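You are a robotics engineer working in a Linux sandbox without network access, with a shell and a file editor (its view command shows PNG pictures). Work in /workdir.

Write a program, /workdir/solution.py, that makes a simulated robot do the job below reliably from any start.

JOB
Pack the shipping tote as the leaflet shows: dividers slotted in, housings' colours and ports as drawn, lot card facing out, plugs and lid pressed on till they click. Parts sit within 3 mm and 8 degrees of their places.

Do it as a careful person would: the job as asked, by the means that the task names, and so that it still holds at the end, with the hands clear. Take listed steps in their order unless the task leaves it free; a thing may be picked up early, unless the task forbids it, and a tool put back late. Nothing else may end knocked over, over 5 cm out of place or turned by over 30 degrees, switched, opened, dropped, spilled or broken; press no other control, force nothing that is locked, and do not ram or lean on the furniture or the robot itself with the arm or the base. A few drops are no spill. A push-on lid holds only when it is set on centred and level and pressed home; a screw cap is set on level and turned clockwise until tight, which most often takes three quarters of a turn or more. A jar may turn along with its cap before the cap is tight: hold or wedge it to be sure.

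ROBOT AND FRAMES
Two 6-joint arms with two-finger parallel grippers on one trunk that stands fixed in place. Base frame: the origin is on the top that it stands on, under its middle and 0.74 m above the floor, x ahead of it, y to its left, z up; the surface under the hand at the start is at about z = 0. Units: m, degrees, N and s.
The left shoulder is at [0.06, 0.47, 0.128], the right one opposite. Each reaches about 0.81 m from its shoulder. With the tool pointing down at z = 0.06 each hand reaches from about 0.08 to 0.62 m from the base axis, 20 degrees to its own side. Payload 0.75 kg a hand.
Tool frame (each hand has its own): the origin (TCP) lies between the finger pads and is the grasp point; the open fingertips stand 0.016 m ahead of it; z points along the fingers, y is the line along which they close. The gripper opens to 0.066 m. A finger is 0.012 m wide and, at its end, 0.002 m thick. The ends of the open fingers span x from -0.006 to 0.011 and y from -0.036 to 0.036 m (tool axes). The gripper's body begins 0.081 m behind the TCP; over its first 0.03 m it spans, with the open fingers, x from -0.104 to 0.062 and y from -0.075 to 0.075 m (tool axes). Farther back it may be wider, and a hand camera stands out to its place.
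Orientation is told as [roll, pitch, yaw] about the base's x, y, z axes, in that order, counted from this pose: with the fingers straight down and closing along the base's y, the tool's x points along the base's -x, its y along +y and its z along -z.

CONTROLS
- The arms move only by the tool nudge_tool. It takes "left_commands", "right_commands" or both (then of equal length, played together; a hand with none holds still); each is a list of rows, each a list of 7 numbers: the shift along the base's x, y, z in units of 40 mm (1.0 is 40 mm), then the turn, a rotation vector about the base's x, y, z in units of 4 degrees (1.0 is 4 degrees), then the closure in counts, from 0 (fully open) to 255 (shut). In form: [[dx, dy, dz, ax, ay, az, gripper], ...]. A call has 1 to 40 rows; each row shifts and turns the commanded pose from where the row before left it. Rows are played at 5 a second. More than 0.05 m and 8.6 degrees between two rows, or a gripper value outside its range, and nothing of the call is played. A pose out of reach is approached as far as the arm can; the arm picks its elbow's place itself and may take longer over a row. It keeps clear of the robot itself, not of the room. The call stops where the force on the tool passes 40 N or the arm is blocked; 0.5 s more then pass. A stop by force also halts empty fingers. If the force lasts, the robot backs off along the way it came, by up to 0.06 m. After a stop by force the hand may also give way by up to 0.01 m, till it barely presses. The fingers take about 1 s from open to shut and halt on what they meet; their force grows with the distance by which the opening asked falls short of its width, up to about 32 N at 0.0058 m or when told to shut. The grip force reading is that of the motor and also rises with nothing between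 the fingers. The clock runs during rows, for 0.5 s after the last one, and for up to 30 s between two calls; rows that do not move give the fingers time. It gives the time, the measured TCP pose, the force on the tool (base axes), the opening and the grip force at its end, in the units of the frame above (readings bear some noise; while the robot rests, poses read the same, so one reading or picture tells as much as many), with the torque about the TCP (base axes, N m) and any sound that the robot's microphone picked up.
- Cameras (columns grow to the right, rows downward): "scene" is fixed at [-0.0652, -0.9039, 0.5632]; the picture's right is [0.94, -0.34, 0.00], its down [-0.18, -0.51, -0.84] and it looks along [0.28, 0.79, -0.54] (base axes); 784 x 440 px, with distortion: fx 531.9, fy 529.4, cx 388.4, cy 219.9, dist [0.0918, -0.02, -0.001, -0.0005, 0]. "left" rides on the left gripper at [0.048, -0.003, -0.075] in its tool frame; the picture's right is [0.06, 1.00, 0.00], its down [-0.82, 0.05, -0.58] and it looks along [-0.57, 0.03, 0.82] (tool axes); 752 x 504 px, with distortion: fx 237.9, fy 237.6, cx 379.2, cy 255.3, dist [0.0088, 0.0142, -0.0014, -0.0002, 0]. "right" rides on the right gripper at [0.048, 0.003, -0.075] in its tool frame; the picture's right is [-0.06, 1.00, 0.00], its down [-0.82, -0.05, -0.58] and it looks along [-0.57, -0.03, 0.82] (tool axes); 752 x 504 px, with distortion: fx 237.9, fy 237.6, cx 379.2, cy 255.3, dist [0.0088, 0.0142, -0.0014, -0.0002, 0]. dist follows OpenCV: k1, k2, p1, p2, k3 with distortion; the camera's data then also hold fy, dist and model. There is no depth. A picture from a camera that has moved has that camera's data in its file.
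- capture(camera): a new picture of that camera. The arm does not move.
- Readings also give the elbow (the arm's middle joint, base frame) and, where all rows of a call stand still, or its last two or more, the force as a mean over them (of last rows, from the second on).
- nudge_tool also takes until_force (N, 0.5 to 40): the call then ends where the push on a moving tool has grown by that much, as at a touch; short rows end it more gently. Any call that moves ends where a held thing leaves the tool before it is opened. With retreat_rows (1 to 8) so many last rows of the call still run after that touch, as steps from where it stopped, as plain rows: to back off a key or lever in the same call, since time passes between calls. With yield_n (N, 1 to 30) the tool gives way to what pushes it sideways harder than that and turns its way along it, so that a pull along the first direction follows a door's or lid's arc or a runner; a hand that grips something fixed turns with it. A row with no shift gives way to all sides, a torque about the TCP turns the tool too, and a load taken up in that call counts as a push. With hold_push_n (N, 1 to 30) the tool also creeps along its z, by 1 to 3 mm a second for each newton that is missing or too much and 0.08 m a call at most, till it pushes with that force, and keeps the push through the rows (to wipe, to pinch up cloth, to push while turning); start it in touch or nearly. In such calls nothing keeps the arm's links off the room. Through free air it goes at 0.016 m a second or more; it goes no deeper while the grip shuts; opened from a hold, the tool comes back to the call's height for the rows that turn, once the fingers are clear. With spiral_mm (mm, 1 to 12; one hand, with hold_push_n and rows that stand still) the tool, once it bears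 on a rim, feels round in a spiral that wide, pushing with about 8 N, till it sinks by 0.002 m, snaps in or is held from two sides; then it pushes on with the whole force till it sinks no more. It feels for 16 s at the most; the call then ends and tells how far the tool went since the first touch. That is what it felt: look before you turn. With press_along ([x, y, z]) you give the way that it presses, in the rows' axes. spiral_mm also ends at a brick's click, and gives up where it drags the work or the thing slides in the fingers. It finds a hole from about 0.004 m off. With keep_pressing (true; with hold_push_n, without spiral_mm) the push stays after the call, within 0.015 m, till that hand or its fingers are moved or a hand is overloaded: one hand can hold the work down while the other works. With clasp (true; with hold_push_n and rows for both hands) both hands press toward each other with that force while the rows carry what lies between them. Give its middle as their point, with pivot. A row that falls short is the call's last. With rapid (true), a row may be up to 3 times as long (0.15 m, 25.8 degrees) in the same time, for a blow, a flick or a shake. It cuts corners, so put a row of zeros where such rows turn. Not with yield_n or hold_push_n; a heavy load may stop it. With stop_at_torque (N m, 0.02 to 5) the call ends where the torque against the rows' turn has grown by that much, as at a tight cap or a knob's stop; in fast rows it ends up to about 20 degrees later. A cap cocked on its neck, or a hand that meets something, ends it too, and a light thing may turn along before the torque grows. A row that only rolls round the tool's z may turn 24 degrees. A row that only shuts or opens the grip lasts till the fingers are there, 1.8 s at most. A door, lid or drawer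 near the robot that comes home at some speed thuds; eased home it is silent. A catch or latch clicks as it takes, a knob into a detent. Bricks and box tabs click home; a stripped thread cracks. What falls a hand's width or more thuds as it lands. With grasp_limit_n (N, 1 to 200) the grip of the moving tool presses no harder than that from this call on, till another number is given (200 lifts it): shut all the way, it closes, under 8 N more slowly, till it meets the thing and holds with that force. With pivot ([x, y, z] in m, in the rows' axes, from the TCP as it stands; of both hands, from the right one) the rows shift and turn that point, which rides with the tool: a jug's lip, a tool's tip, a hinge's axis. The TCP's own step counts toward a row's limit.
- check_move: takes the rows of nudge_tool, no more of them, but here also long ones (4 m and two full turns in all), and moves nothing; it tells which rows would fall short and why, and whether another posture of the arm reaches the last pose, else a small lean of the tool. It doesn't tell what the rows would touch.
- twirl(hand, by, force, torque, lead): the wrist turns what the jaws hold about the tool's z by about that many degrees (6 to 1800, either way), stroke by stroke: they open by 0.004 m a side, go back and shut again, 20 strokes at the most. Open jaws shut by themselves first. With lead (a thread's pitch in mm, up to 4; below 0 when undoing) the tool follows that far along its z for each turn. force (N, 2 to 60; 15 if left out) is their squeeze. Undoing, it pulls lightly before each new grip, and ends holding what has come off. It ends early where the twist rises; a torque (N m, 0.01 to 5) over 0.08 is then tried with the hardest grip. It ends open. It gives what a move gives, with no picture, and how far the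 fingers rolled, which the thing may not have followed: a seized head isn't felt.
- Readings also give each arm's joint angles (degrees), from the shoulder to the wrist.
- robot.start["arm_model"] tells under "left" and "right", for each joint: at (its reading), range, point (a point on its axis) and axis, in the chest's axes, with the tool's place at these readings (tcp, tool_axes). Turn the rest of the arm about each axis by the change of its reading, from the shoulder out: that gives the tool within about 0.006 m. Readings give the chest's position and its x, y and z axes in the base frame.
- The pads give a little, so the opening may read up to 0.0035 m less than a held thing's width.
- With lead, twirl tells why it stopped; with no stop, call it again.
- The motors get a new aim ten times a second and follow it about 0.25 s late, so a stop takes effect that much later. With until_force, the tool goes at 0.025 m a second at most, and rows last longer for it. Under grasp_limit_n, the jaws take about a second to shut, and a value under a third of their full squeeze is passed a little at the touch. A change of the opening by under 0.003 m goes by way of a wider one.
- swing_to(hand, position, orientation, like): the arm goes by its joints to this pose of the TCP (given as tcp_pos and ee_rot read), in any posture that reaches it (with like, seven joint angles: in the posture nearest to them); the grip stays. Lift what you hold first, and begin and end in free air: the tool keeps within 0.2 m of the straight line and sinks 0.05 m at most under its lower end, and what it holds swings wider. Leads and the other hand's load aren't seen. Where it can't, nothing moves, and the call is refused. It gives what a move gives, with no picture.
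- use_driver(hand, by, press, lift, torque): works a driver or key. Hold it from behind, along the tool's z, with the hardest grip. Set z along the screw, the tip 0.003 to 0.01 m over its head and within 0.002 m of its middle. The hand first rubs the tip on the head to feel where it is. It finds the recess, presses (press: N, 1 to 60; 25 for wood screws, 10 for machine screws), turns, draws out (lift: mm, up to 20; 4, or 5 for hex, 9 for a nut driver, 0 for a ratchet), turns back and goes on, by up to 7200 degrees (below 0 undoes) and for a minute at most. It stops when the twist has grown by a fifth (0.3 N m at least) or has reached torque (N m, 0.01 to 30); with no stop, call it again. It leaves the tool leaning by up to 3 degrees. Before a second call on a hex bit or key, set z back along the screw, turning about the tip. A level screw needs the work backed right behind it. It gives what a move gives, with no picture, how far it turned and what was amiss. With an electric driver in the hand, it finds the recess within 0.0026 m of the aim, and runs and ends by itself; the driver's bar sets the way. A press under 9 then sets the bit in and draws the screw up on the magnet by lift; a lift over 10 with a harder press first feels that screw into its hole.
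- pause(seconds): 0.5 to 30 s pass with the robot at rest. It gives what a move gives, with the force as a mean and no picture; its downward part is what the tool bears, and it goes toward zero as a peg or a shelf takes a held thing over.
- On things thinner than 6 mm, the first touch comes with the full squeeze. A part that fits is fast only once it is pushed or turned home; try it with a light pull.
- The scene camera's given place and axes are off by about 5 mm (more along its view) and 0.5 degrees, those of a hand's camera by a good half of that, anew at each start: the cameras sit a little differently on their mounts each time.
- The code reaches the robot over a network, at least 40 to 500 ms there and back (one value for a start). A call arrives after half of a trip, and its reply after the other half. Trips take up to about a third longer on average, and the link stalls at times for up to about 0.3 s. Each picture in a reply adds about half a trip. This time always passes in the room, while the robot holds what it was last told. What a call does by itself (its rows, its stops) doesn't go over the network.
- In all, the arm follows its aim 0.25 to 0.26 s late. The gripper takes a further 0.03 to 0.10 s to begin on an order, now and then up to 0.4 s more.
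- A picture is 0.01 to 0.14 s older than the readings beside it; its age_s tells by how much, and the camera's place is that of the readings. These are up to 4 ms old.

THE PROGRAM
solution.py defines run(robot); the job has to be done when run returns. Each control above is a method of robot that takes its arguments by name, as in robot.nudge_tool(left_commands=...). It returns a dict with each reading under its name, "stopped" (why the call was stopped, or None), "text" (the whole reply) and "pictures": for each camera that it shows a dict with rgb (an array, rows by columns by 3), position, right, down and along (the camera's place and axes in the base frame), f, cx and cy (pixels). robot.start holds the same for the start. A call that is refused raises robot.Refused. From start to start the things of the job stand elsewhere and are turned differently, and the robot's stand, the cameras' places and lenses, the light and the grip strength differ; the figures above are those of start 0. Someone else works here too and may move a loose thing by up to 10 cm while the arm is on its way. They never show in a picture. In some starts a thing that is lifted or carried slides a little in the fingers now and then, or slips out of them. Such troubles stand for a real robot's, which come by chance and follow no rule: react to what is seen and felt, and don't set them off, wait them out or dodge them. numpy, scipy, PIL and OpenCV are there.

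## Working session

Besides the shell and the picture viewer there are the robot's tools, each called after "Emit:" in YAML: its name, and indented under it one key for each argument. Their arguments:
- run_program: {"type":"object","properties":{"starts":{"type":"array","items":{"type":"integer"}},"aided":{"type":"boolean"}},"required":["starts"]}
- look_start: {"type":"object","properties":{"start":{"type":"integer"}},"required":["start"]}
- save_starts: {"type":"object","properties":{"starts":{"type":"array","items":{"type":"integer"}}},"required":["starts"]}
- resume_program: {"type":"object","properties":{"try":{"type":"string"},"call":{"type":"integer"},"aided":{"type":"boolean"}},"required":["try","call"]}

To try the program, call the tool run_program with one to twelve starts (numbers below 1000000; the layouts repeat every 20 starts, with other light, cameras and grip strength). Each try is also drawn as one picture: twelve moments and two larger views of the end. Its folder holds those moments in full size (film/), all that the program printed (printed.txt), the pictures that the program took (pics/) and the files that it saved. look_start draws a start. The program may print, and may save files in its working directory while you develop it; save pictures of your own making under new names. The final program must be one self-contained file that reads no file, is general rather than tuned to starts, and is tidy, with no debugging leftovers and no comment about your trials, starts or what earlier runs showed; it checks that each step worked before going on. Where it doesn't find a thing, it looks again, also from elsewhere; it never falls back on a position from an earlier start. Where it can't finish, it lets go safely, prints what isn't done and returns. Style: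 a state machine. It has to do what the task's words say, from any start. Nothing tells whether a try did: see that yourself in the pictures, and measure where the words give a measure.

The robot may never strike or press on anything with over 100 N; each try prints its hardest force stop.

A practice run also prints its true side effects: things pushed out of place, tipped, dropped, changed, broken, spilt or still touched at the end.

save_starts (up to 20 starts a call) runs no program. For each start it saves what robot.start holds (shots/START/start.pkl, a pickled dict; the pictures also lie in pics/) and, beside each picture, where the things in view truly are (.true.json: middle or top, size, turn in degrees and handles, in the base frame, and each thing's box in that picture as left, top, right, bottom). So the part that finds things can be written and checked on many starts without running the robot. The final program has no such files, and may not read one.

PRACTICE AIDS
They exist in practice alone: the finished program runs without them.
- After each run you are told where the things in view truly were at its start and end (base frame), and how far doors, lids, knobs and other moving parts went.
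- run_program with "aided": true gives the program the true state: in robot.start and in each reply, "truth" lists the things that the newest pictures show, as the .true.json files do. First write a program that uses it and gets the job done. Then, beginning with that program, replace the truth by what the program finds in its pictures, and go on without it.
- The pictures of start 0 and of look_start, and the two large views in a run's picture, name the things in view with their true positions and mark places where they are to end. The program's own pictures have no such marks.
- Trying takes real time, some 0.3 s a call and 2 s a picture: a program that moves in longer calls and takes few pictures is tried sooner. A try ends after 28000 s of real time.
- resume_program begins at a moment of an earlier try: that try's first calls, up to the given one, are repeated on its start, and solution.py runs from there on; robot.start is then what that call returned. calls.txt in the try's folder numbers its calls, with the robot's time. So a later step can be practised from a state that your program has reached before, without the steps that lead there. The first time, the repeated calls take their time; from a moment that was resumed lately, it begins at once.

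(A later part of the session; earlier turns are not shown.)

View /workdir/v/m.png

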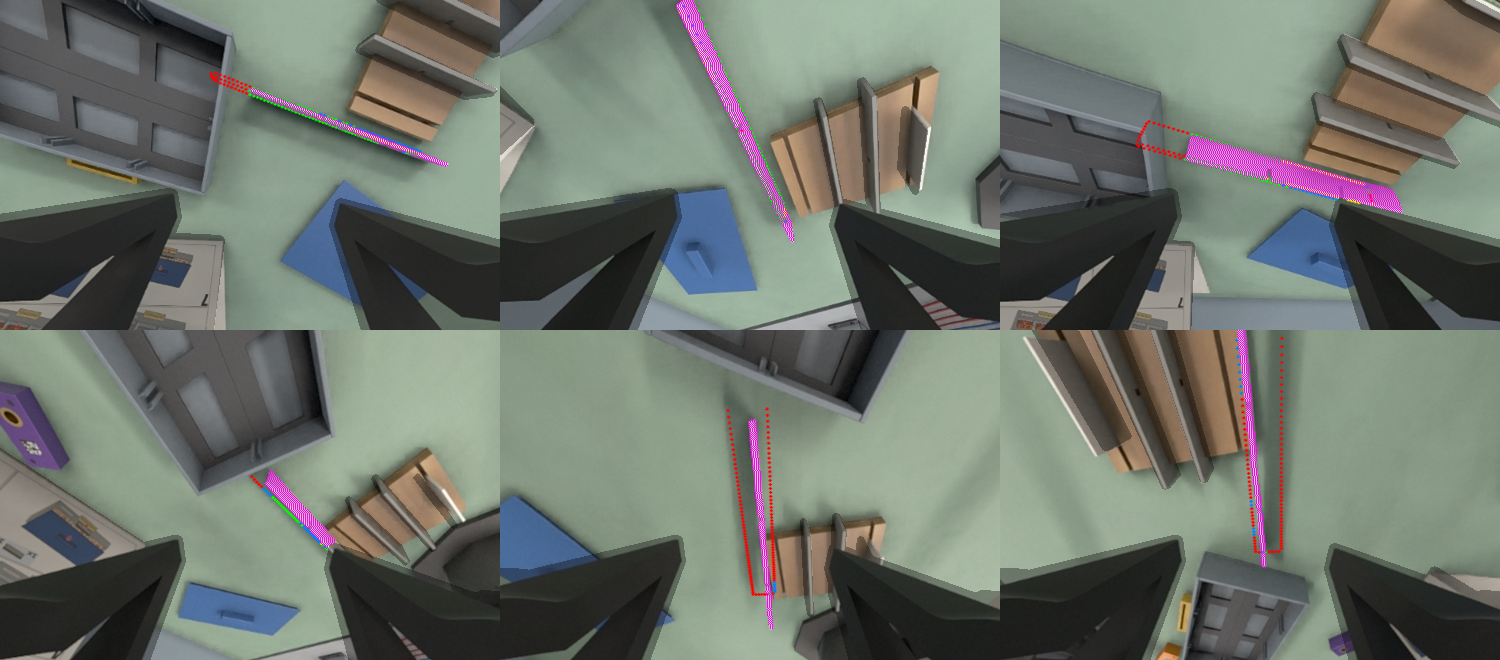

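```bash
cd /workdir && rm -f v/m.png; python3 - <<'E'
from ed import *
cut('60','def sightlines(','def wood_in','''class Silhouette:
    """A patch that a thing has to cover, and not to stick out of where it is in sight."""

    def __init__(self, view, pixels, colour, solids):
        self.view = view
        stretch = np.linalg.cholesky(np.linalg.inv(np.cov(pixels.T) + np.eye(2)))
        self.ways = np.vstack([unit(compass(16)[:, :2] @ stretch.T), compass(12)[:, :2]]).T
        self.extent = (pixels @ self.ways).max(0)
        self.beyond = cv2.distanceTransform(view.free & (view.classes & colour == 0),
                                            cv2.DIST_L2, 5)
        grid = np.moveaxis(np.mgrid[:view.size[1]:3, :view.size[0]:3][::-1], 0, -1)
        rays = view.rays(grid).reshape(*grid.shape[:2], 3)
        self.free = np.ones(grid.shape[:2])
        for into, solid in solids:
            enter, leave = solid.crossing(apply(into, view.eye), rays @ into[:3, :3].T, 0)
            self.free = np.where((0 < enter) & (enter < leave), np.minimum(self.free, enter),
                                 self.free)

    def misses(self, points):
        """By how many pixels each set of points falls short of the patch, or sticks out."""
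        pixels = self.view.project(points)
        index = np.moveaxis(pixels, -1, 0)[::-1]
        shown = length(points - self.view.eye) < map_coordinates(self.free, index / 3, order=0) + 0.003
        return np.hstack([np.maximum(self.extent - (pixels @ self.ways).max(1) - 0.5, 0),
                          0.7 * shown * map_coordinates(self.beyond, index, order=1)])


def descended(misses, poses, scale, rounds):
    """Poses moved so that their misses are least, the best first, and what they miss by."""
    def softened(some):
        miss = misses(some.reshape(-1, 4, 4)).reshape(*some.shape[:2], -1)
        return miss / (1 + miss / 3) ** 0.5

    for _ in range(rounds):
        miss = softened(poses[:, None] @ motion(np.eye(7, 6) * scale))
        slopes = miss[:, :6] - miss[:, 6:]
        steps = [-np.linalg.solve(slopes @ slopes.transpose(0, 2, 1) + damping * np.eye(6),
                                  slopes @ miss[:, 6, :, None])[..., 0] * stride
                 for damping, stride in ((1e-3, 2), (1e-3, 1), (0.1, 1), (3, 1), (1, 0))]
        tried = np.stack([poses @ motion(step * scale) for step in steps], axis=1)
        costs = (softened(tried) ** 2).mean(-1)
        poses = tried[np.arange(len(poses)), costs.argmin(1)]
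    return poses[np.argsort(costs.min(1))], np.sqrt(costs.min())


def posed(shape, sightings, solids):
    """The thing, lying anyhow, that makes these patches in these views; None if none does."""
    ways = [(view.eye, view.rays(pixels.mean(0))[0]) for view, pixels in sightings]
    across = [(eye, np.eye(3) - np.outer(way, way)) for eye, way in ways]
    middle = np.linalg.solve(sum(a for _, a in across) + np.diag(UP),
                             sum(a @ eye for eye, a in across) + 0.02 * UP)
    outlines = [Silhouette(*sighting, shape.colour, nearby(solids, middle, 0.2))
                for sighting in sightings]
    near = nearby(solids, middle, length(shape.body.half) + 0.02)
    skin = np.vstack([solid.corners if isinstance(solid, Drum) else solid.skeleton(0.02)
                      for solid in shape.solids]) - shape.body.middle

    def misses(poses):
        points = skin @ poses[:, :3, :3].transpose(0, 2, 1) + poses[:, None, :3, 3]
        room = np.min([points[..., 2]] + [solid.distance(apply(into, points)) + MM
                                          for into, solid in near], axis=0)
        return np.hstack([outline.misses(points) for outline in outlines]
                         + [np.maximum(-room, 0) / MM])

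    levers = np.sqrt(shape.body.half @ shape.body.half - shape.body.half ** 2)
    scale = 0.4 * MM / np.r_[1, 1, 1, levers]
    turns = Rotation.random(60, np.random.default_rng(0)).as_rotvec()
    poses, _ = descended(misses, shift(*middle) @ motion(np.c_[0 * turns, turns]), scale, 12)
    poses, miss = descended(misses, poses[:15], scale, 20)
    thing = Thing(shape, poses[0] @ shift(*-shape.body.middle))
    return faced([view for view, _ in sightings], thing) if miss < 0.9 else None


''')
sub('10','from scipy.spatial','from scipy.ndimage import map_coordinates\nfrom scipy.spatial')
sub('60','''    plainest = max(chain(*seen), default=0.1)
    unsure = plainest < 0.13 and (plainest > 0.08 or thing.shape.twins > 1)
    return replace(options[np.argmax(scores)], unsure=unsure)
''','''    best, plainest = options[np.argmax(scores)], max(chain(*seen), default=0.1)
    best.unsure = plainest < 0.13 and (not best.upright if best.shape.twins > 1 else plainest > 0.08)
    return best
''','''    if thing.shape.mark is None or thing.shape.twins > 1 and thing.upright:
''','''    if thing.shape.mark is None:
''')
sub('70','''        same = [old for old in self.loose if length((old.middle - thing.middle)[:2]) < 0.014]
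''','''        same = [old for old in self.loose if length((old.middle - thing.middle)[:2]) < 0.012
                or old.shape is thing.shape and old.distance(thing.middle) < 5 * MM]
''')
sub('80','''    It ends in the tote if it is final, in the other hand if it has a taker, else on the table.
''','''    It ends in the tote if it is final, in the other hand if it has a taker, else on the table.
    One that slides drags the part under the fingertips instead of lifting it.
''','''    taker: "Leg" = None
''','''    taker: "Leg" = None
    slides: bool = False
''',
'''    def put_aside(self''','''    def drag(self, part, target):
        """A leg that slides a part to where it can be taken; None if there is none."""
        shape, near = part.shape, nearby(self.scene.obstacles(but=part), part.middle, 0.28)
        along = part.pose[:3, np.argmax(shape.body.half)]
        top = shape.body.crossing(shape.body.middle, part.pose[2, :3], 0)[1]
        on_top = standing(*part.middle[:2], np.arctan2(along[0], -along[1]), part.middle[2] + top)
        grip = Grip(inverse(part.pose) @ on_top, min(shape.body.half.max() - 0.008, 0.04), 0.0)
        presses = self.picks(Thing(replace(shape, grips=[grip], twins=1), part.pose), 15, near)
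        skin = apply(part.pose, shape.body.skeleton(0.006)) + 2 * MM * UP
        for far, way in product((0.012, 0.025, 0.04, 0.06), compass(16)):
            step = far * (on_top[:3, :3] @ way)
            swept = np.vstack([skin + share * step for share in (0.3, 0.6, 1)])
            if clearance(swept, near) < min(clearance(skin, near), 0) - 0.5 * MM:
                continue
            moved, beyond = part.within(shift(*step)), shift(*1.25 * step) @ part.pose
            leg = next((leg for leg in presses
                        if self.effort(leg.arm, beyond @ leg.grasp, grip.width, near) < np.inf), None)
            if leg and self.plan(part, self.picks(moved, 15, near), target):
                return replace(leg, target=beyond, slides=True)
        return None

    def put_aside(self''')
cut('88','    def pick(self','    def hand_over(','''    def reach(self, part, leg):
        """Takes the fingers down to a part, looking twice on the way; tells if it is there."""
        arm = leg.arm
        part.pose = leg.source
        if not self.planner.travel(arm, raised(part.pose @ leg.grasp, HOVER)):
            arm.mishaps.append(arm.posture(part.pose @ leg.grasp))
            raise Trouble(f"there is no way to the {part.shape.name}")
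        if not self.measure(arm, self.scene.look(arm), part, 3):
            return False
        if length(difference(part.pose, leg.source)[:3]) > 0.012:
            return False
        arm.asked_opening = (leg.grip.width if leg.slides
                             else self.opening(part, part.pose @ leg.grasp, leg.grip))
        arm.move(raised(part.pose @ leg.grasp, 0.024))
        if not self.measure(arm, self.scene.look(arm), part, 1):
            return False
        goal = part.pose @ leg.grasp
        arm.settle(raised(goal, 0.02), across=1.2 * MM, height=6 * MM, tries=3)
        arm.move(goal, 0.04)
        arm.settle(goal, across=1.5 * MM, height=MM, tries=3)
        arm.touch_down(4 * MM if leg.slides or np.ptp(part.corners[:, 2]) < 6 * MM else 0)
        return True

    def pick(self, part, leg):
        """Grips a part and lifts it; tells if it has it."""
        if not (self.reach(part, leg) and self.take(leg.arm, part, leg.grip)):
            return False
        self.scene.forget(part)
        leg.arm.move(raised(leg.arm.tool, HOVER), 0.08)
        return True

    def drag(self, part, leg):
        if self.reach(part, leg):
            leg.arm.wipe(leg.target[:3, 3] - leg.source[:3, 3], 2.5)
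            part.pose = leg.arm.tool @ inverse(leg.grasp)
            self.scene.calibration.tote_touched()

''')
sub('50','''    def ease(self''','''    def wipe(self, step, newtons):
        """Goes level by a step, in short rows, while it pushes down with this force."""
        goal = self.tool[:3, 3] + step
        for _ in range(2):
            rest, start = (goal - self.tool[:3, 3]) * (1, 1, 0), forward(self.shoulder, self.aim)
            shares = np.r_[0, 0, np.linspace(0, 1, int(length(rest) / 0.004) + 2)]
            self._play([backward(self.shoulder, shift(*rest * share) @ start) for share in shares],
                       hold_push_n=newtons, press_along=[0, 0, -1])

    def ease(self''')
sub('90','''    CARRY = auto()
''','''    DRAG = auto()
    CARRY = auto()
''',
'''        for _, self.part, picks, self.place in sorted(options, key=lambda option: option[0]):
''','''        options.sort(key=lambda option: option[0])
        self.attempts += 1
        for _, self.part, picks, self.place in options:
''',
'''        print(f"No {shape.name} can be brought to its place.")
        return State.LEAVE
''','''        _, self.part, _, self.place = options[0]
        self.leg = self.planner.drag(self.part, self.scene.tote @ self.place.pose)
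        if self.leg:
            return State.DRAG
        self.surveyor.examine_anew(self.part)
        return State.CHOOSE

    def drag(self):
        self.handler.drag(self.part, self.leg)
        self.planner.withdraw(self.leg.arm)
        self.surveyor.examine_anew(self.part)
        return State.CHOOSE
''','''        self.attempts += 1
        if self.handler.pick''','''        if self.handler.pick''',
'self.surveyor.examine(self.part.shape, self.part.middle, 0.06)','self.surveyor.examine_anew(self.part)')
sub('85','''    def examine_tote(self''','''    def examine_anew(self, part):
        for thing in list(self.scene.loose):
            if thing.shape is part.shape and thing.distance(part.middle) < 5 * MM:
                self.scene.forget(thing)
        self.examine(part.shape, part.middle, 0.06)

    def examine_tote(self''','''                self.scene.track_tote(arm, view)
                pixels''','''                self.scene.track_tote(arm, view, least=0.8)
                pixels''')
sub('/workdir/dev/drop.py',"_rnd.Random(int(abs(G['r'].start['pictures']['left']['f']*1e4)))","_rnd.Random(int(G['r'].start['pictures']['left']['rgb'].sum()))")
sub('/workdir/dev/x4.py',"    if r is State.PICK:","    if r is State.DRAG: log('NOTE drag',(l.target-l.source)[:2,3]*1e3)\n    if r is State.CHOOSE: log('NOTE noplan')\n    if r is State.PICK:")
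E
python3 build.py dev/wrap.py dev/x4.py dev/drop.py dev/c1.py
cat > dev/sight.py <<'E'
"collect the sightings given to posed in runs: python3 dev/sight.py run...; then test with no args"
import sys,time,os;sys.path.insert(0,'/workdir/dev')
from rp import *
os.makedirs('/workdir/v/si',exist_ok=True)
def collect(run):
    m=loadrun(run);m.KEEP=lambda n:False;P=m.posed;L=recs(run)
    def posed(sh,si,so):
        n=m.G['r'].n
        d=dict(name=sh.name,truth=truth(L,n,sh.name.split()[-1] if 'hous' in sh.name else sh.name,ymax=1),si=[(dict(rgb=v.rgb,f=v.focal[0],fy=v.focal[1],cx=v.centre[0],cy=v.centre[1],dist=v.distortion),v.pose,v.table_colour,v.free,px) for v,px in si],so=[(p,s.low,s.high,getattr(s,'radius',0)) for p,s in so])
        pickle.dump(d,open(f'/workdir/v/si/{run}_{n}.pkl','wb'));return P(sh,si,so)
    m.posed=posed;replay(m,run)
def case(m,f):
    d=pickle.load(open(f,'rb'));si=[]
    for p,pose,tc,free,px in d['si']:
        v=m.View(p,pose,tc);v.free=free;v.rgb=p['rgb'];si.append((v,px))
    so=[(p,m.Drum(r*1e3,(lo[2]*1e3,hi[2]*1e3)) if r else m.Block(*np.c_[lo,hi]*1e3)) for p,lo,hi,r in d['so']]
    return [s for s in m.PARTS if s.name==d['name']][0],si,so,d['truth']
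def test(pat,allviews=False):
    import core as m;ims=[];lab=[];D=m.descended;M=[]
    def dd(*a): r=D(*a);M.append(r[1]);return r
    m.descended=dd
    for f in sorted(glob.glob(f'/workdir/v/si/{pat}.pkl')):
        sh,si,so,tr=case(m,f);t0=time.time();r=m.posed(sh,si,so);nm=f.split('/')[-1][:-4].replace('start','')
        if r and tr: tr=min(tr.split(' | '),key=lambda t:m.length(np.array(re.search(r'\[(.*?)\]',t)[1].split(),float)-r.middle*1e3))
        print(nm,'%.1fs miss %.2f'%(time.time()-t0,M[-1]),r and '%s y%d t%d %s'%((r.middle*1e3).round().astype(int),m.heading(r.pose)/m.DEG,np.degrees(np.arccos(r.pose[2,2])),'unsure'*bool(r.unsure)),'##',tr)
        for v,px in si[:3 if allviews else 1]:
            ims.append(zoom(m,v,[r],250,30) if r else zoom(m,v,[],250,30,on=v.locate(px,0)));lab.append(nm)
    mont(ims,6,'/workdir/v/m.png',labels=lab)
if __name__=='__main__':
    if sys.argv[1]=='-t': test(*sys.argv[2:])
    else:
        for r in sys.argv[1:]: collect(r)
E
python3 dev/sight.py 018_start{0,1,2,4,6}; python3 dev/sight.py -t '*'
```

```text
018_0_127 0.6s miss 0.13 [226 180   2] y-9 t89  ## short [223 179   2] y-9 t90 z[0 3]
018_0_73 1.0s miss 0.46 [260 287  17] y-86 t3  ## long [256 287  16] y-86 t0 z[ 0 32]
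018_1_68 1.0s miss 0.16 [287 324   2] y-65 t91  ## long [293 323   2] y-66 t90 z[0 3]
018_2_122 0.7s miss 0.67 [348 217  18] y-30 t2  ## short [345 219  16] y-31 t0 z[ 0 32]
018_2_190 0.7s miss 0.11 [491 123   2] y55 t87  ## short [488 125   2] y55 t90 z[0 3]
018_2_70 1.1s miss 0.53 [391 325  18] y97 t3  ## long [389 327  16] y-83 t0 z[ 0 32]
018_4_131 0.7s miss 0.12 [310 180   3] y-44 t94 unsure ## short [310 178   2] y-44 t90 z[0 3]
018_4_78 1.1s miss 0.22 [329 264  17] y-103 t0  ## long [328 262  16] y-104 t0 z[ 0 32]
018_6_80 1.0s miss 0.22 [244 262  31] y98 t6  ## long [240 263  31] y-80 t8 z[ 0 62]
```

```bash
cd /workdir && ls && wc -l src/*.py dev/*.py && cat dev/c1.py dev/drop.py dev/wrap.py dev/x4.py
```

```text
__pycache__
build.py
dev
ed.py
ev
lg
lt
mont.py
pics
runs
shots
solution.py
src
start0
v
   157 src/10_geometry.py
   326 src/20_shapes.py
   276 src/30_vision.py
    85 src/40_calibration.py
   232 src/50_arm.py
   226 src/60_recognition.py
   170 src/70_scene.py
   318 src/80_planner.py
   132 src/85_surveyor.py
   298 src/88_handler.py
   184 src/90_packer.py
    19 dev/a1.py
    12 dev/a2.py
     2 dev/c1.py
     4 dev/cache.py
  2404 dev/core.py
    65 dev/data.py
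    19 dev/drop.py
    51 dev/fing.py
     1 dev/imp.py
    16 dev/k1.py
     8 dev/k2.py
     9 dev/k3.py
     8 dev/k4.py
     9 dev/k5.py
    29 dev/kfit.py
    52 dev/kin.py
     5 dev/m1.py
    11 dev/m2.py
    15 dev/m3.py
    10 dev/m4.py
    10 dev/m5.py
    14 dev/m6.py
    18 dev/m7.py
    12 dev/m8.py
    31 dev/m9.py
    84 dev/rp.py
     1 dev/short.py
    32 dev/sight.py
    33 dev/t1.py
    17 dev/t2.py
    16 dev/t5.py
    76 dev/tote1.py
    20 dev/tote2.py
    45 dev/vw.py
    38 dev/wrap.py
    52 dev/x1.py
    19 dev/x2.py
     4 dev/x3.py
    37 dev/x4.py
    15 dev/x5.py
    13 dev/x6.py
  5740 total
WHICH=('divider','card');PROB=1;SPAN=(0.1,0.75);Packer.PATIENCE=6
STEPS=STEPS[:2]+STEPS[5:6]
import random as _rnd
DROP=dict(left=0)
def _arm_drop(s,r,part,leg):
    R=G.setdefault('rng',_rnd.Random(int(G['r'].start['pictures']['left']['rgb'].sum())))
    p=G['p']
    if r and p.place not in G.setdefault('dropped',set()) and any(k in part.shape.name for k in WHICH):
        G['dropped'].add(p.place)
        if R.random()<PROB: G['drop']=(leg.arm,R.uniform(*SPAN))
hook(Handler,'pick',_arm_drop)
_pl=Arm._play
def _play2(s,aims,**k):
    d=G.get('drop')
    if d and d[0] is s and s.held and len(aims)>3:
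        G['drop']=None;n=max(int(len(aims)*d[1]),1);h=s.held
        _pl(s,aims[:n]);s.held=None;s.asked_opening=min(h.width+0.006,WIDEST)
        _pl(s,(list(aims)+[aims[-1]]*3)[n:n+3]);s.held=h;log('NOTE drop %.1f'%d[1]);s.asked_opening=0
        return _pl(s,[s.aim]*2)
    return _pl(s,aims,**k)
Arm._play=_play2
import pickle as _pk,time as _tm,sys as _sy,traceback as _tb,os as _os
np.set_printoptions(precision=1,suppress=True,linewidth=200)
U=np.array([1e3,1e3,1e3,57.3,57.3,57.3])
class Rec:
    def __init__(s,r):
        s.r=r;s.start=r.start;s.Refused=r.Refused;s.n=0;s.t=0;s.f=open('rec.pkl','wb');s.dump('start',{},r.start)
    def dump(s,m,k,r):
        r=dict(r);r['pictures']={c:{a:b for a,b in p.items() if a!='rgb'} for c,p in r.get('pictures',{}).items()};_pk.dump((m,k,r),s.f);s.f.flush()
    def __getattr__(s,m):
        def f(**k):
            r=getattr(s.r,m)(**k);s.n+=1;s.t=r.get('time_s',s.t);s.dump(m,k,r)
            x=[l for l in r['text'].split('\n') if not l.startswith(('left_','right_','time_s','chest','left joints','right joints','stops so far'))]
            if x and m!='capture': log('   TEXT',x)
            return r
        return f
G={}
def log(*a): print('%3d'%G['r'].n,*a,file=G['f'],flush=True)
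def hook(cls,name,after=None,before=None):
    f=getattr(cls,name)
    def g(s,*a,**k):
        if before: before(s,*a,**k)
        r=f(s,*a,**k)
        if after: after(s,r,*a,**k)
        return r
    setattr(cls,name,g)
def _fit(s,r,e,g,*a,**k): G['fit']=(r,g);G['view']=s
hook(View,'fit',_fit)
def _learn(s,sl,m,d,f): G['inn']=(f,as_step(inverse(s.tote)@f.pose)*U)
hook(Calibration,'learn',None,_learn)
hook(Scene,'track_tote',lambda s,r,arm,*a,**k:log('  tote',arm.name,*(('%.2f %d'%(G['inn'][0].share,G['inn'][0].count),G['inn'][1]) if r else ('FAIL %.2f %d'%(G['fit'][0].share,G['fit'][0].count),))))
def desc(t): return '%s(%d,%d,%d y%d%s)'%(t.shape.name[:4],*(t.middle*1e3),heading(t.pose)/DEG,'' if t.upright else ' FALLEN')
def run(robot):
    rp=type(robot).__name__=='Replay';G['r']=robot if rp else Rec(robot);G['f']=robot.out if rp else open('log.txt','w');t=_tm.process_time()
    try: main(G['r'])
    except Exception as e:
        if rp: raise
        log(_tb.format_exc(limit=-3));print('CRASH',repr(e))
    log('cpu %.0f'%(_tm.process_time()-t))
def rel(s,arm):
    "held part relative to its place, tote axes"
    p=G['p']
    if not arm.held or not p.leg.final: return ''
    t=nearest_alike(p.place.shape,p.scene.tote@p.place.pose,p.leg.target);d=difference(arm.tool@arm.held.pose,t);R=p.scene.tote[:3,:3].T
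    return np.r_[R@d[:3],R@d[3:]]*U
def _play(s,r,aims,**k):
    x=rel(None,s)
    if len(x) and length(x[:2])<15: log('    at',x,'F',s.force,'w%.1f'%(s.opening*1e3),k or '')
hook(Arm,'_play',_play)
def _fl(tag):
    def f(s,r,*a,**k):
        fit,g=G['fit'];log('  ',tag,*[x.name for x in a if isinstance(x,Arm)][-1:],'%.2f %d'%(fit.share,fit.count),as_step(inverse(g)@fit.pose)*U,'' if r else 'FAIL')
    return f
hook(Handler,'measure',_fl('measure'));hook(Handler,'measure_held',_fl('held'));hook(Handler,'measure_packed',_fl('packed'));hook(Packer,'sits',lambda s,r,pl,t:log('CHECK',r,difference(t.pose,pl.pose)*U));hook(Handler,'seat',lambda s,r,*a,**k:log('  SEAT',r,k))
hook(Surveyor,'examine',lambda s,r,sh,spot,*a:log('EXAMINE',spot*1e3,r and desc(s.scene.loose[-1])))
hook(Scene,'remember',lambda s,r,t:G['p'].prepared and log('   remember',desc(t),'unsure'*bool(t.unsure)))
hook(Arm,'grip',lambda s,r,o:o==0 and log('   grip %.1f'%(s.opening*1e3)))
def _ch(p,r):
    l=p.leg
    if r is State.DRAG: log('NOTE drag',(l.target-l.source)[:2,3]*1e3)
    if r is State.CHOOSE: log('NOTE noplan')
    if r is State.PICK: log('CHOOSE t=%d'%G['r'].t,desc(p.part),p.place.pose[:2,3]*1e3,l.arm.name,'cost %.1f'%l.cost,'lean %d'%(np.arccos(-(l.target@l.grasp)[2,2]*.999999)/DEG+.5),'' if l.final else 'RELAY','PASS' if l.taker else '')
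hook(Packer,'carry',lambda p,r:log('NOTE carry',r.name,p.leg.arm.name[0],'%.1f'%p.leg.cost))
hook(Packer,'choose',_ch)
hook(Packer,'prepare',lambda p,r:log(*map(desc,p.scene.loose+p.scene.wood+[p.scene.leaflet])))
_bm=best_match
def best_match(v,t,*a):
    r=_bm(v,t,*a);G['fit']=(r,t.pose);return r
import builtins as _b
def print(*a,**k):
    if k: _b.print(*a,**k)
    else:
        log('PRINT',*a)
        if not a[0].split()[0].endswith(':') and type(G['r']).__name__!='Replay': _b.print(a[0][:70])
def main(robot):
    p=G['p']=Packer(robot);p.run()
```

```bash
cd /workdir && cat src/10_geometry.py src/20_shapes.py
```

```text
"""Packs the shipping tote as its leaflet shows.

The arms' readings are off by millimetres and degrees, so every part is measured
with the hand cameras by fitting a model of its edges, and the arms calibrate
themselves on the tote. A state machine (Packer) then takes the leaflet's steps
in their order: find the part, pick it, line it up, set it in, check it.
Lengths are in metres and angles in radians; poses are 4 x 4 matrices.
"""
from dataclasses import dataclass, replace
from enum import Enum, auto
from itertools import chain, islice, product

import cv2
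import numpy as np
from scipy.ndimage import map_coordinates
from scipy.spatial.transform import Rotation

MM = 0.001
DEG = np.pi / 180


# ------------------------------------------------------------------ geometry

def frame(rotation=np.eye(3), origin=(0, 0, 0)):
    pose = np.eye(4)
    pose[:3, :3], pose[:3, 3] = rotation, origin
    return pose


def shift(x=0.0, y=0.0, z=0.0):
    return frame(origin=(x, y, z))


def turn_x(angle):
    c, s = np.cos(angle), np.sin(angle)
    return frame([[1, 0, 0], [0, c, -s], [0, s, c]])


def turn_y(angle):
    c, s = np.cos(angle), np.sin(angle)
    return frame([[c, 0, s], [0, 1, 0], [-s, 0, c]])


def turn_z(angle):
    c, s = np.cos(angle), np.sin(angle)
    return frame([[c, -s, 0], [s, c, 0], [0, 0, 1]])


def inverse(pose):
    return frame(pose[:3, :3].T, -pose[:3, :3].T @ pose[:3, 3])


def apply(pose, points):
    return np.asarray(points) @ pose[:3, :3].T + pose[:3, 3]


def motion(steps):
    """The pose(s) for six-vector(s) of a shift and a rotation vector."""
    steps = np.array(steps, float)
    poses = np.zeros(steps.shape[:-1] + (4, 4))
    poses[..., :3, :3] = Rotation.from_rotvec(steps[..., 3:]).as_matrix()
    poses[..., :3, 3], poses[..., 3, 3] = steps[..., :3], 1
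    return poses


def as_step(pose):
    return np.r_[pose[:3, 3], Rotation.from_matrix(pose[:3, :3]).as_rotvec()]


def difference(goal, pose):
    """The shift and the turn, in base axes, that take pose to goal."""
    return as_step(frame(goal[:3, :3] @ pose[:3, :3].T, goal[:3, 3] - pose[:3, 3]))


def adjoint(pose):
    """Tells a small motion given in the pose's own axes in its parent's axes."""
    rotation = pose[:3, :3]
    lever = np.cross(pose[:3, 3], rotation.T).T
    return np.block([[rotation, lever], [np.zeros((3, 3)), rotation]])


def spread(mm, degrees):
    """A pose's covariance from its standard deviations."""
    return np.diag(np.r_[np.ones(3) * mm * MM, np.ones(3) * degrees * DEG] ** 2)


def length(vectors):
    return np.linalg.norm(vectors, axis=-1)


def unit(vectors):
    return vectors / np.maximum(length(vectors), 1e-12)[..., None]


def wrap(angle):
    return (angle + np.pi) % (2 * np.pi) - np.pi


def heading(pose):
    return np.arctan2(pose[1, 0], pose[0, 0])


def standing(x, y, yaw=0.0, z=0.0):
    return shift(x, y, z) @ turn_z(yaw)


def raised(pose, height):
    return shift(z=height) @ pose


def turned_about(pose, point, rotation_vector):
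    return shift(*point) @ motion(np.r_[0, 0, 0, rotation_vector]) @ shift(*-point) @ pose


# ---------------------------------------------------------------- kinematics

UPPER_ARM, FOREARM, HAND, ELBOW_OFFSET = 0.30585, 0.3, 0.1997, 11.227 * DEG
DOWNWARD = turn_y(np.pi)


def links(shoulder, q):
    """The frames after each of the six joints, and that of the tool."""
    waist = shift(*shoulder) @ turn_z(q[0])
    upper = waist @ turn_y(q[1] + ELBOW_OFFSET)
    elbow = upper @ shift(z=UPPER_ARM) @ turn_y(q[2] - ELBOW_OFFSET)
    roll = elbow @ shift(z=FOREARM) @ turn_z(q[3])
    pitch = roll @ turn_y(q[4])
    flange = pitch @ turn_z(q[5])
    return waist, upper, elbow, roll, pitch, flange, flange @ shift(z=HAND)


def forward(shoulder, q):
    return links(shoulder, q)[-1]


def jacobian(shoulder, q, point=(0, 0, 0)):
    """How a point of the tool moves and turns, in base axes, with each joint."""
    frames = links(shoulder, q)
    axes = np.array([f[:3, k] for f, k in zip(frames, (2, 1, 1, 2, 1, 2))])
    levers = apply(frames[-1], point) - np.array([f[:3, 3] for f in frames[:6]])
    return np.vstack([np.cross(axes, levers).T, axes.T])


def backward(shoulder, pose):
    """Joint angles for a tool pose; the arm is straight if it is out of reach."""
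    wrist = pose[:3, 3] - HAND * pose[:3, 2] - shoulder
    cosine = (wrist @ wrist - UPPER_ARM ** 2 - FOREARM ** 2) / (2 * UPPER_ARM * FOREARM)
    bend = np.arccos(np.clip(cosine, -1, 1))
    waist = np.arctan2(wrist[1], wrist[0])
    lean = (np.arctan2(length(wrist[:2]), wrist[2])
            - np.arctan2(FOREARM * np.sin(bend), UPPER_ARM + FOREARM * np.cos(bend)))
    rest = (turn_z(waist) @ turn_y(lean + bend))[:3, :3].T @ pose[:3, :3]
    return np.array([waist, lean - ELBOW_OFFSET, bend + ELBOW_OFFSET,
                     np.arctan2(rest[1, 2], rest[0, 2]), np.arccos(np.clip(rest[2, 2], -1, 1)),
                     np.arctan2(rest[2, 1], -rest[2, 0])])


# -------------------------------------------------------------------- shapes

TABLE, NEUTRAL, WHITE, RED, ORANGE, PURPLE, YELLOW, BLUE, WOOD, DARK, GREEN, ANY = (
    1 << bit for bit in range(12))

# One point of an edge: where it is, the way the edge runs, the normals and depths of
# the faces that meet there, the colours on its inner side and those that must not be
# on its outer side, and whether the inner side is lighter (1) or darker (-1).
EDGE = np.dtype([("at", float, 3), ("run", float, 3), ("face", float, (2, 3)),
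                 ("depth", float, 2), ("inner", int), ("not_outer", int),
                 ("lighter", float), ("painted", bool)])
UP = np.array([0.0, 0.0, 1.0])


def edge_points(at, run, face, side, depth, inner, not_outer, lighter, painted):
    points = np.zeros(len(at), EDGE)
    points["at"], points["run"], points["depth"] = at, run, depth
    points["face"][:, 0], points["face"][:, 1] = face, side
    points["inner"], points["not_outer"] = inner, not_outer
    points["lighter"], points["painted"] = lighter, painted
    return points


def line(start, end, face, side, depth=(1, 1), inner=ANY, not_outer=0, lighter=0,
         painted=False):
    start, end = np.array(start, float), np.array(end, float)
    count = max(int(length(end - start) / MM), 3)
    at = np.linspace(start, end, count)[1:-1]
    return edge_points(at, unit(end - start), face, side, depth, inner, not_outer, lighter,
                       painted)


def compass(count):
    angles = np.linspace(0, 2 * np.pi, count, endpoint=False)
    return np.c_[np.cos(angles), np.sin(angles), 0 * angles]


def circle(x, z, radius, face=UP, inner=ANY, not_outer=0, lighter=0, painted=False):
    """A level circle, given in millimetres."""
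    out = compass(int(14 * radius))
    return edge_points(((x, 0, z) + radius * out) * MM, np.cross(UP, out), face, out, (1, 1),
                       inner, not_outer, lighter, painted)


class Block:
    """A box along the axes, given by its ranges in millimetres."""

    def __init__(self, x, y, z):
        self.low, self.high = np.sort(np.array([x, y, z], float)).T * MM
        self.middle, self.half = (self.low + self.high) / 2, (self.high - self.low) / 2
        self.corners = np.array(list(product(*zip(self.low, self.high))))

    def borders(self):
        """Each of the twelve edges as its two ends and its two faces' normals."""
        axes = np.eye(3)
        for (i, j), a, b in product(((2, 0), (2, 1), (0, 1)), (1, -1), (1, -1)):
            face, side = a * axes[i], b * axes[j]
            middle = self.middle + (face + side) * self.half
            reach = np.cross(face, side) * self.half
            yield middle - reach, middle + reach, face, side

    def edges(self, colour, outlined=True):
        return np.concatenate([
            line(start, end, face, side, (2 * abs(side) @ self.half, 2 * abs(face) @ self.half),
                 colour, colour * outlined, lighter=face[2] > 0)
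            for start, end, face, side in self.borders()])

    def mouth(self):
        """The upper edges of a dark hollow of this size."""
        return np.concatenate([line(start, end, face, side, lighter=-1, painted=True)
                               for start, end, face, side in self.borders() if face[2] > 0])

    def skeleton(self, spacing=0.015):
        """Points along its edges."""
        return np.vstack([np.linspace(start, end, int(length(end - start) / spacing) + 2)
                          for start, end, _, _ in self.borders()])

    def distance(self, points):
        beyond = abs(points - self.middle) - self.half
        return length(np.maximum(beyond, 0)) + np.minimum(beyond.max(-1), 0)

    def crossing(self, points, way, margin):
        """After what shares of a way the rays from points enter and leave it."""
        way = np.where(abs(way) < 1e-9, 1e-9, way)
        a, b = (self.low - margin - points) / way, (self.high + margin - points) / way
        return np.minimum(a, b).max(-1), np.maximum(a, b).min(-1)

    def hides(self, points, eye, margin):
        """Whether it stands between each point and the eye."""
        enter, leave = self.crossing(points, eye - points, margin)
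        return (enter < leave) & (enter > 0) & (enter < 1) | (self.distance(points) < -0.6 * MM)


class Drum(Block):
    """An upright cylinder about the origin, given in millimetres."""

    def __init__(self, radius, z):
        super().__init__((-radius, radius), (-radius, radius), z)
        self.radius = radius * MM
        self.corners = np.vstack([(radius * compass(12) + height * UP) * MM for height in z])

    def flanks(self, colour):
        """Lines along its side, two of which make its outline."""
        out = compass(48)
        return np.concatenate([
            line(self.radius * out[k] + self.low * UP, self.radius * out[k] + self.high * UP,
                 out[k - 1], out[k + 1], inner=colour, not_outer=colour)
            for k in range(0, 48, 2)])

    def distance(self, points):
        return np.maximum(length(points[..., :2]) - self.radius, super().distance(points))

    def crossing(self, points, way, margin):
        enter, leave = super().crossing(points, way, margin)
        speed = np.maximum(length(way[..., :2]), 1e-9)
        nearest = -(points * way)[..., :2].sum(-1) / speed ** 2
        gap = length((points + nearest[..., None] * way)[..., :2])
        half = np.sqrt(np.maximum((self.radius + margin / 2) ** 2 - gap ** 2, 0)) / speed
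        return np.maximum(enter, nearest - half), np.minimum(leave, nearest + half)


@dataclass
class Grip:
    """Fingers close along this frame's y and reach so deep past its origin."""
    frame: np.ndarray
    width: float
    depth: float
    cost: float = 0.0


@dataclass
class Mark:
    """A face that is known by a dark spot beside a light one."""
    normal: np.ndarray
    dark: np.ndarray
    light: np.ndarray


@dataclass(eq=False)
class Shape:
    """A kind of thing. Its origin is the middle of its underside.

    It looks and fits the same in `twins` headings. Rests are the turns in which it
    may lie on the table, upright first. It is righted by quarter turns about its `axle`.
    """
    name: str
    colour: int
    body: Block
    edges: np.ndarray
    solids: list
    grips: tuple = ()
    twins: int = 1
    rests: tuple = (np.eye(4),)
    mark: Mark = None
    axle: tuple = None

    def alike(self, pose):
        return [pose @ turn_z(2 * np.pi * k / self.twins) for k in range(self.twins)]

    def resting(self, place, turn):
        """Its pose when it lies, so turned, with its middle over a place."""
        corners = apply(turn, np.vstack([solid.corners for solid in self.solids]))
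        return place @ shift(*-apply(turn, self.body.middle)[:2], -corners[:, 2].min()) @ turn


@dataclass(eq=False)
class Thing:
    """A shape at a pose; it is unsure while it is not known which way its mark faces."""
    shape: Shape
    pose: np.ndarray
    unsure: bool = False

    @property
    def middle(self):
        return apply(self.pose, self.shape.body.middle)

    @property
    def corners(self):
        return apply(self.pose, np.vstack([solid.corners for solid in self.shape.solids]))

    @property
    def solids(self):
        return [(self.pose, solid) for solid in self.shape.solids]

    @property
    def upright(self):
        return self.pose[2, 2] > 0.9

    def distance(self, point):
        return self.shape.body.distance(apply(inverse(self.pose), point))

    def within(self, pose):
        """The same thing, told in the frame in which its own frame has this pose."""
        return Thing(self.shape, pose @ self.pose)


def patch(x, y, z):
    """A grid of points over ranges given in millimetres."""
    return np.array(list(product(*(np.unique(np.linspace(*r, 5)) for r in (x, y, z))))) * MM


def plate(name, size, mark, tops, sides, depth=7, colour=WHITE, twins=2):
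    """It is held at some places of its top edge, the first by choice, or across its height."""
    long, thick, high = size
    body = Block((-long / 2, long / 2), (-thick / 2, thick / 2), (0, high))
    grips = [Grip(shift(x * MM, 0, (high - 6) * MM), thick * MM, depth * MM, 2 * (abs(x) > tops[0]))
             for x in tops]
    grips += [Grip(shift(x * MM, 0, high / 2 * MM) @ turn_x(90 * DEG), high * MM,
                   (thick / 2 - 1) * MM, abs(x) / 40) for side in sides for x in (side, -side)]
    return Shape(name, colour, body, body.edges(colour), [body], grips, twins,
                 (np.eye(4), turn_x(90 * DEG)), mark)


def notches(places, z):
    dark = np.vstack([patch((x - 1, x + 1), (-1.5, -1.5), z) for x in places])
    return Mark(np.array([0, -1.0, 0]), dark, dark * (1, 1, -1) + 0.032 * UP)


def housing(name, colour):
    body = Block((-30, 30), (-14, 14), (0, 22))
    port = circle(PORT_X / MM, 22, 4.4, lighter=-1, painted=True)
    grips = [Grip(standing(0, 0, 90 * DEG, 11 * MM), 60 * MM, 2 * MM, 2)]
    for x in (0, -18, 18):
        at = shift(x * MM, 0, 11 * MM)
        grips += [Grip(at, 28 * MM, -3 * MM, 4 * bool(x)),
                  Grip(at @ turn_x(90 * DEG), 22 * MM, -5 * MM, 4 * bool(x))]
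    mark = Mark(UP, patch((-15, -11), (-2, 2), (22, 22)), patch((8, 15), (-3, 3), (22, 22)))
    return Shape(name, colour, body, np.concatenate([body.edges(colour), port]), [body], grips, 1,
                 (np.eye(4), turn_x(90 * DEG), turn_y(90 * DEG)), mark, axle=(1, 0, 0))


def plug():
    solids = [Drum(4, (0, 6)), Drum(7.5, (6, 8.5)), Drum(6.75, (8.5, 21))]
    outline = {"inner": RED, "not_outer": RED}
    edges = [circle(0, 21, 6.75, **outline), circle(0, 8.2, 7.5, **outline),
             circle(0, 6.2, 7.5, -UP, **outline), circle(0, 0.2, 3.9, -UP, **outline),
             solids[0].flanks(RED), solids[2].flanks(RED)]
    return Shape("plug", RED, Block((-6, 6), (-6, 6), (4, 21)), np.concatenate(edges), solids,
                 [Grip(shift(z=15.5 * MM), 13.5 * MM, 4 * MM)], 12,
                 (np.eye(4), turn_y(93 * DEG), turn_y(np.pi)), axle=(0, 1, 0))


def lid():
    body = Block((-116, 116), (-68, 68), (7, 10))
    handle, skirt = Block((-35, 35), (-9, 9), (10, 27)), Block((-111, 111), (-63, 63), (0, 7))
    return Shape("lid", BLUE, body, body.edges(BLUE), [body, handle, skirt],
                 [Grip(shift(z=20 * MM), 18 * MM, 5 * MM)], 2, axle=(1, 0, 0))


def tote():
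    body = Block((-116, 116), (-68, 68), (0, 50))
    holder = Block((-36, 36), (-85.8, -68), (0, 20))
    walls = [Block((112 * s, 116 * s), (-68, 68), (0, 50)) for s in (1, -1)]
    walls += [Block((-116, 116), (64 * s, 68 * s), (0, 50)) for s in (1, -1)]
    holder_edges = holder.edges(YELLOW)
    top_rim = (holder_edges["at"][:, 1] < -0.07) & (holder_edges["at"][:, 2] > 0.0195)
    edges = [body.edges(NEUTRAL), holder_edges[top_rim],
             Block((-112.4, 112.4), (-64.35, 64.35), (9, 50)).mouth(),
             Block((-30.9, 30.9), (-82.1, -78.3), (2, 20)).mouth()]
    foam = Block((-112, 112), (-64, 64), (0, 9))
    return Shape("tote", NEUTRAL, body, np.concatenate(edges), walls + [holder, foam])


def obstacle(name, body, colour=ANY):
    return Shape(name, colour, body, body.edges(colour), [body])


PORT_X = -0.013
TOTE, PLUG, LID = tote(), plug(), lid()
LONG_DIVIDER = plate("long divider", (222, 3, 32), notches((-38, 38), (19, 29)),
                     (0, -60, 60), (24, 55, 80))
SHORT_DIVIDER = plate("short divider", (126, 3, 32), notches([0], (3, 13)), (19, -19), (15, 45))
GREEN_BAND = Mark(np.array([0, -1.0, 0]), patch((-24, 24), (-1, -1), (33, 37)),
                  patch((-27, 27), (-1, -1), (16, 28)))
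CARD = plate("lot card", (60, 2, 40), GREEN_BAND, (0, -17, 17), [18], 3.5, WHITE | GREEN, 1)
PURPLE_HOUSING = housing("purple housing", PURPLE)
ORANGE_HOUSING = housing("orange housing", ORANGE)
PARTS = (LONG_DIVIDER, SHORT_DIVIDER, CARD, PURPLE_HOUSING, ORANGE_HOUSING, PLUG, LID)
LEAFLET = obstacle("leaflet", Block((0, 2), (-210, 210), (0, 300)), WHITE)
LEAFLET_LEAN = turn_y(30 * DEG)
WALL = obstacle("wall behind the leaflet", Block((210, 500), (-1000, 1000), (0, 1000)))

FINGERTIP = np.array([3.2, 0, 16]) * MM


def finger_edges(opening):
    """The straight parts of the fingers' outlines, in tool axes."""
    parts = []
    for s in (1, -1):
        for start, end, side in (((8, 0, 16), (-0.5, 0, 16), (0, -s, 0)),
                                 ((-2.7, 0.4, 11), (-24.2, 6.47, -48), (0, -s, 0)),
                                 ((9.5, 3.2, 13), (15.34, 15.94, -16), (1, 0, 0))):
            ends = (np.array([start, end]) * MM + (0, opening / 2, 0)) * (1, s, 1)
            parts.append(line(*ends, -UP, side, inner=DARK, lighter=-1, painted=True))
    return np.concatenate(parts)


def finger_hulls(opening):
    """Convex sets of points that enclose the fingers, in tool axes."""
    wedge = list(product((-1.5, 9), (0, 2), [16])) + list(product((-28, 23), (5, 33), [-55]))
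    knuckle = [(x, y, z) for y in (4, 26) for x, z in
               ((30, -44), (31, -60), (20, -75), (0, -90), (-30, -90), (-30, -55))]
    return [(np.array(hull) * MM + (0, opening / 2, 0)) * (1, s, 1)
            for hull in (wedge, knuckle) for s in (1, -1)]


def finger_points(opening):
    """Points on the fingers' skin, in tool axes."""
    back = np.r_[0:20:4, 20:40:5, 40:75:10]
    rim = [np.c_[x, y, 16 - back] for x in (-2.5 - 0.35 * back, 4 - 0.08 * back, 9 + 0.2 * back)
           for y in (0.1 * back, np.minimum(2 + 0.44 * back, 26))]
    return np.vstack([(np.vstack(rim) * MM + (0, opening / 2, 0)) * (1, s, 1) for s in (1, -1)])


def finger_solids(opening):
    """Steps that enclose both fingers, in tool axes."""
    half = opening / 2 / MM
    return [Block((-3 - 0.35 * back, 9 + 0.2 * back), (-wide, wide), (16 - back, 16 - front))
            for front, back in ((0, 10), (10, 22), (22, 40), (40, 97))
            for wide in [half + min(2 + 0.44 * back, 26)]]


HAND_SOLIDS = [Block((-44, 24), (-75, 75), (-111, -81)), Block((24, 62), (-15, 15), (-98, -70)),
               Block((-125, -44), (-24, 24), (-158, -95)), Block((-48, 28), (-32, 32), (-225, -111))]
HAND_POINTS = np.vstack([solid.skeleton(0.03) for solid in HAND_SOLIDS])
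```

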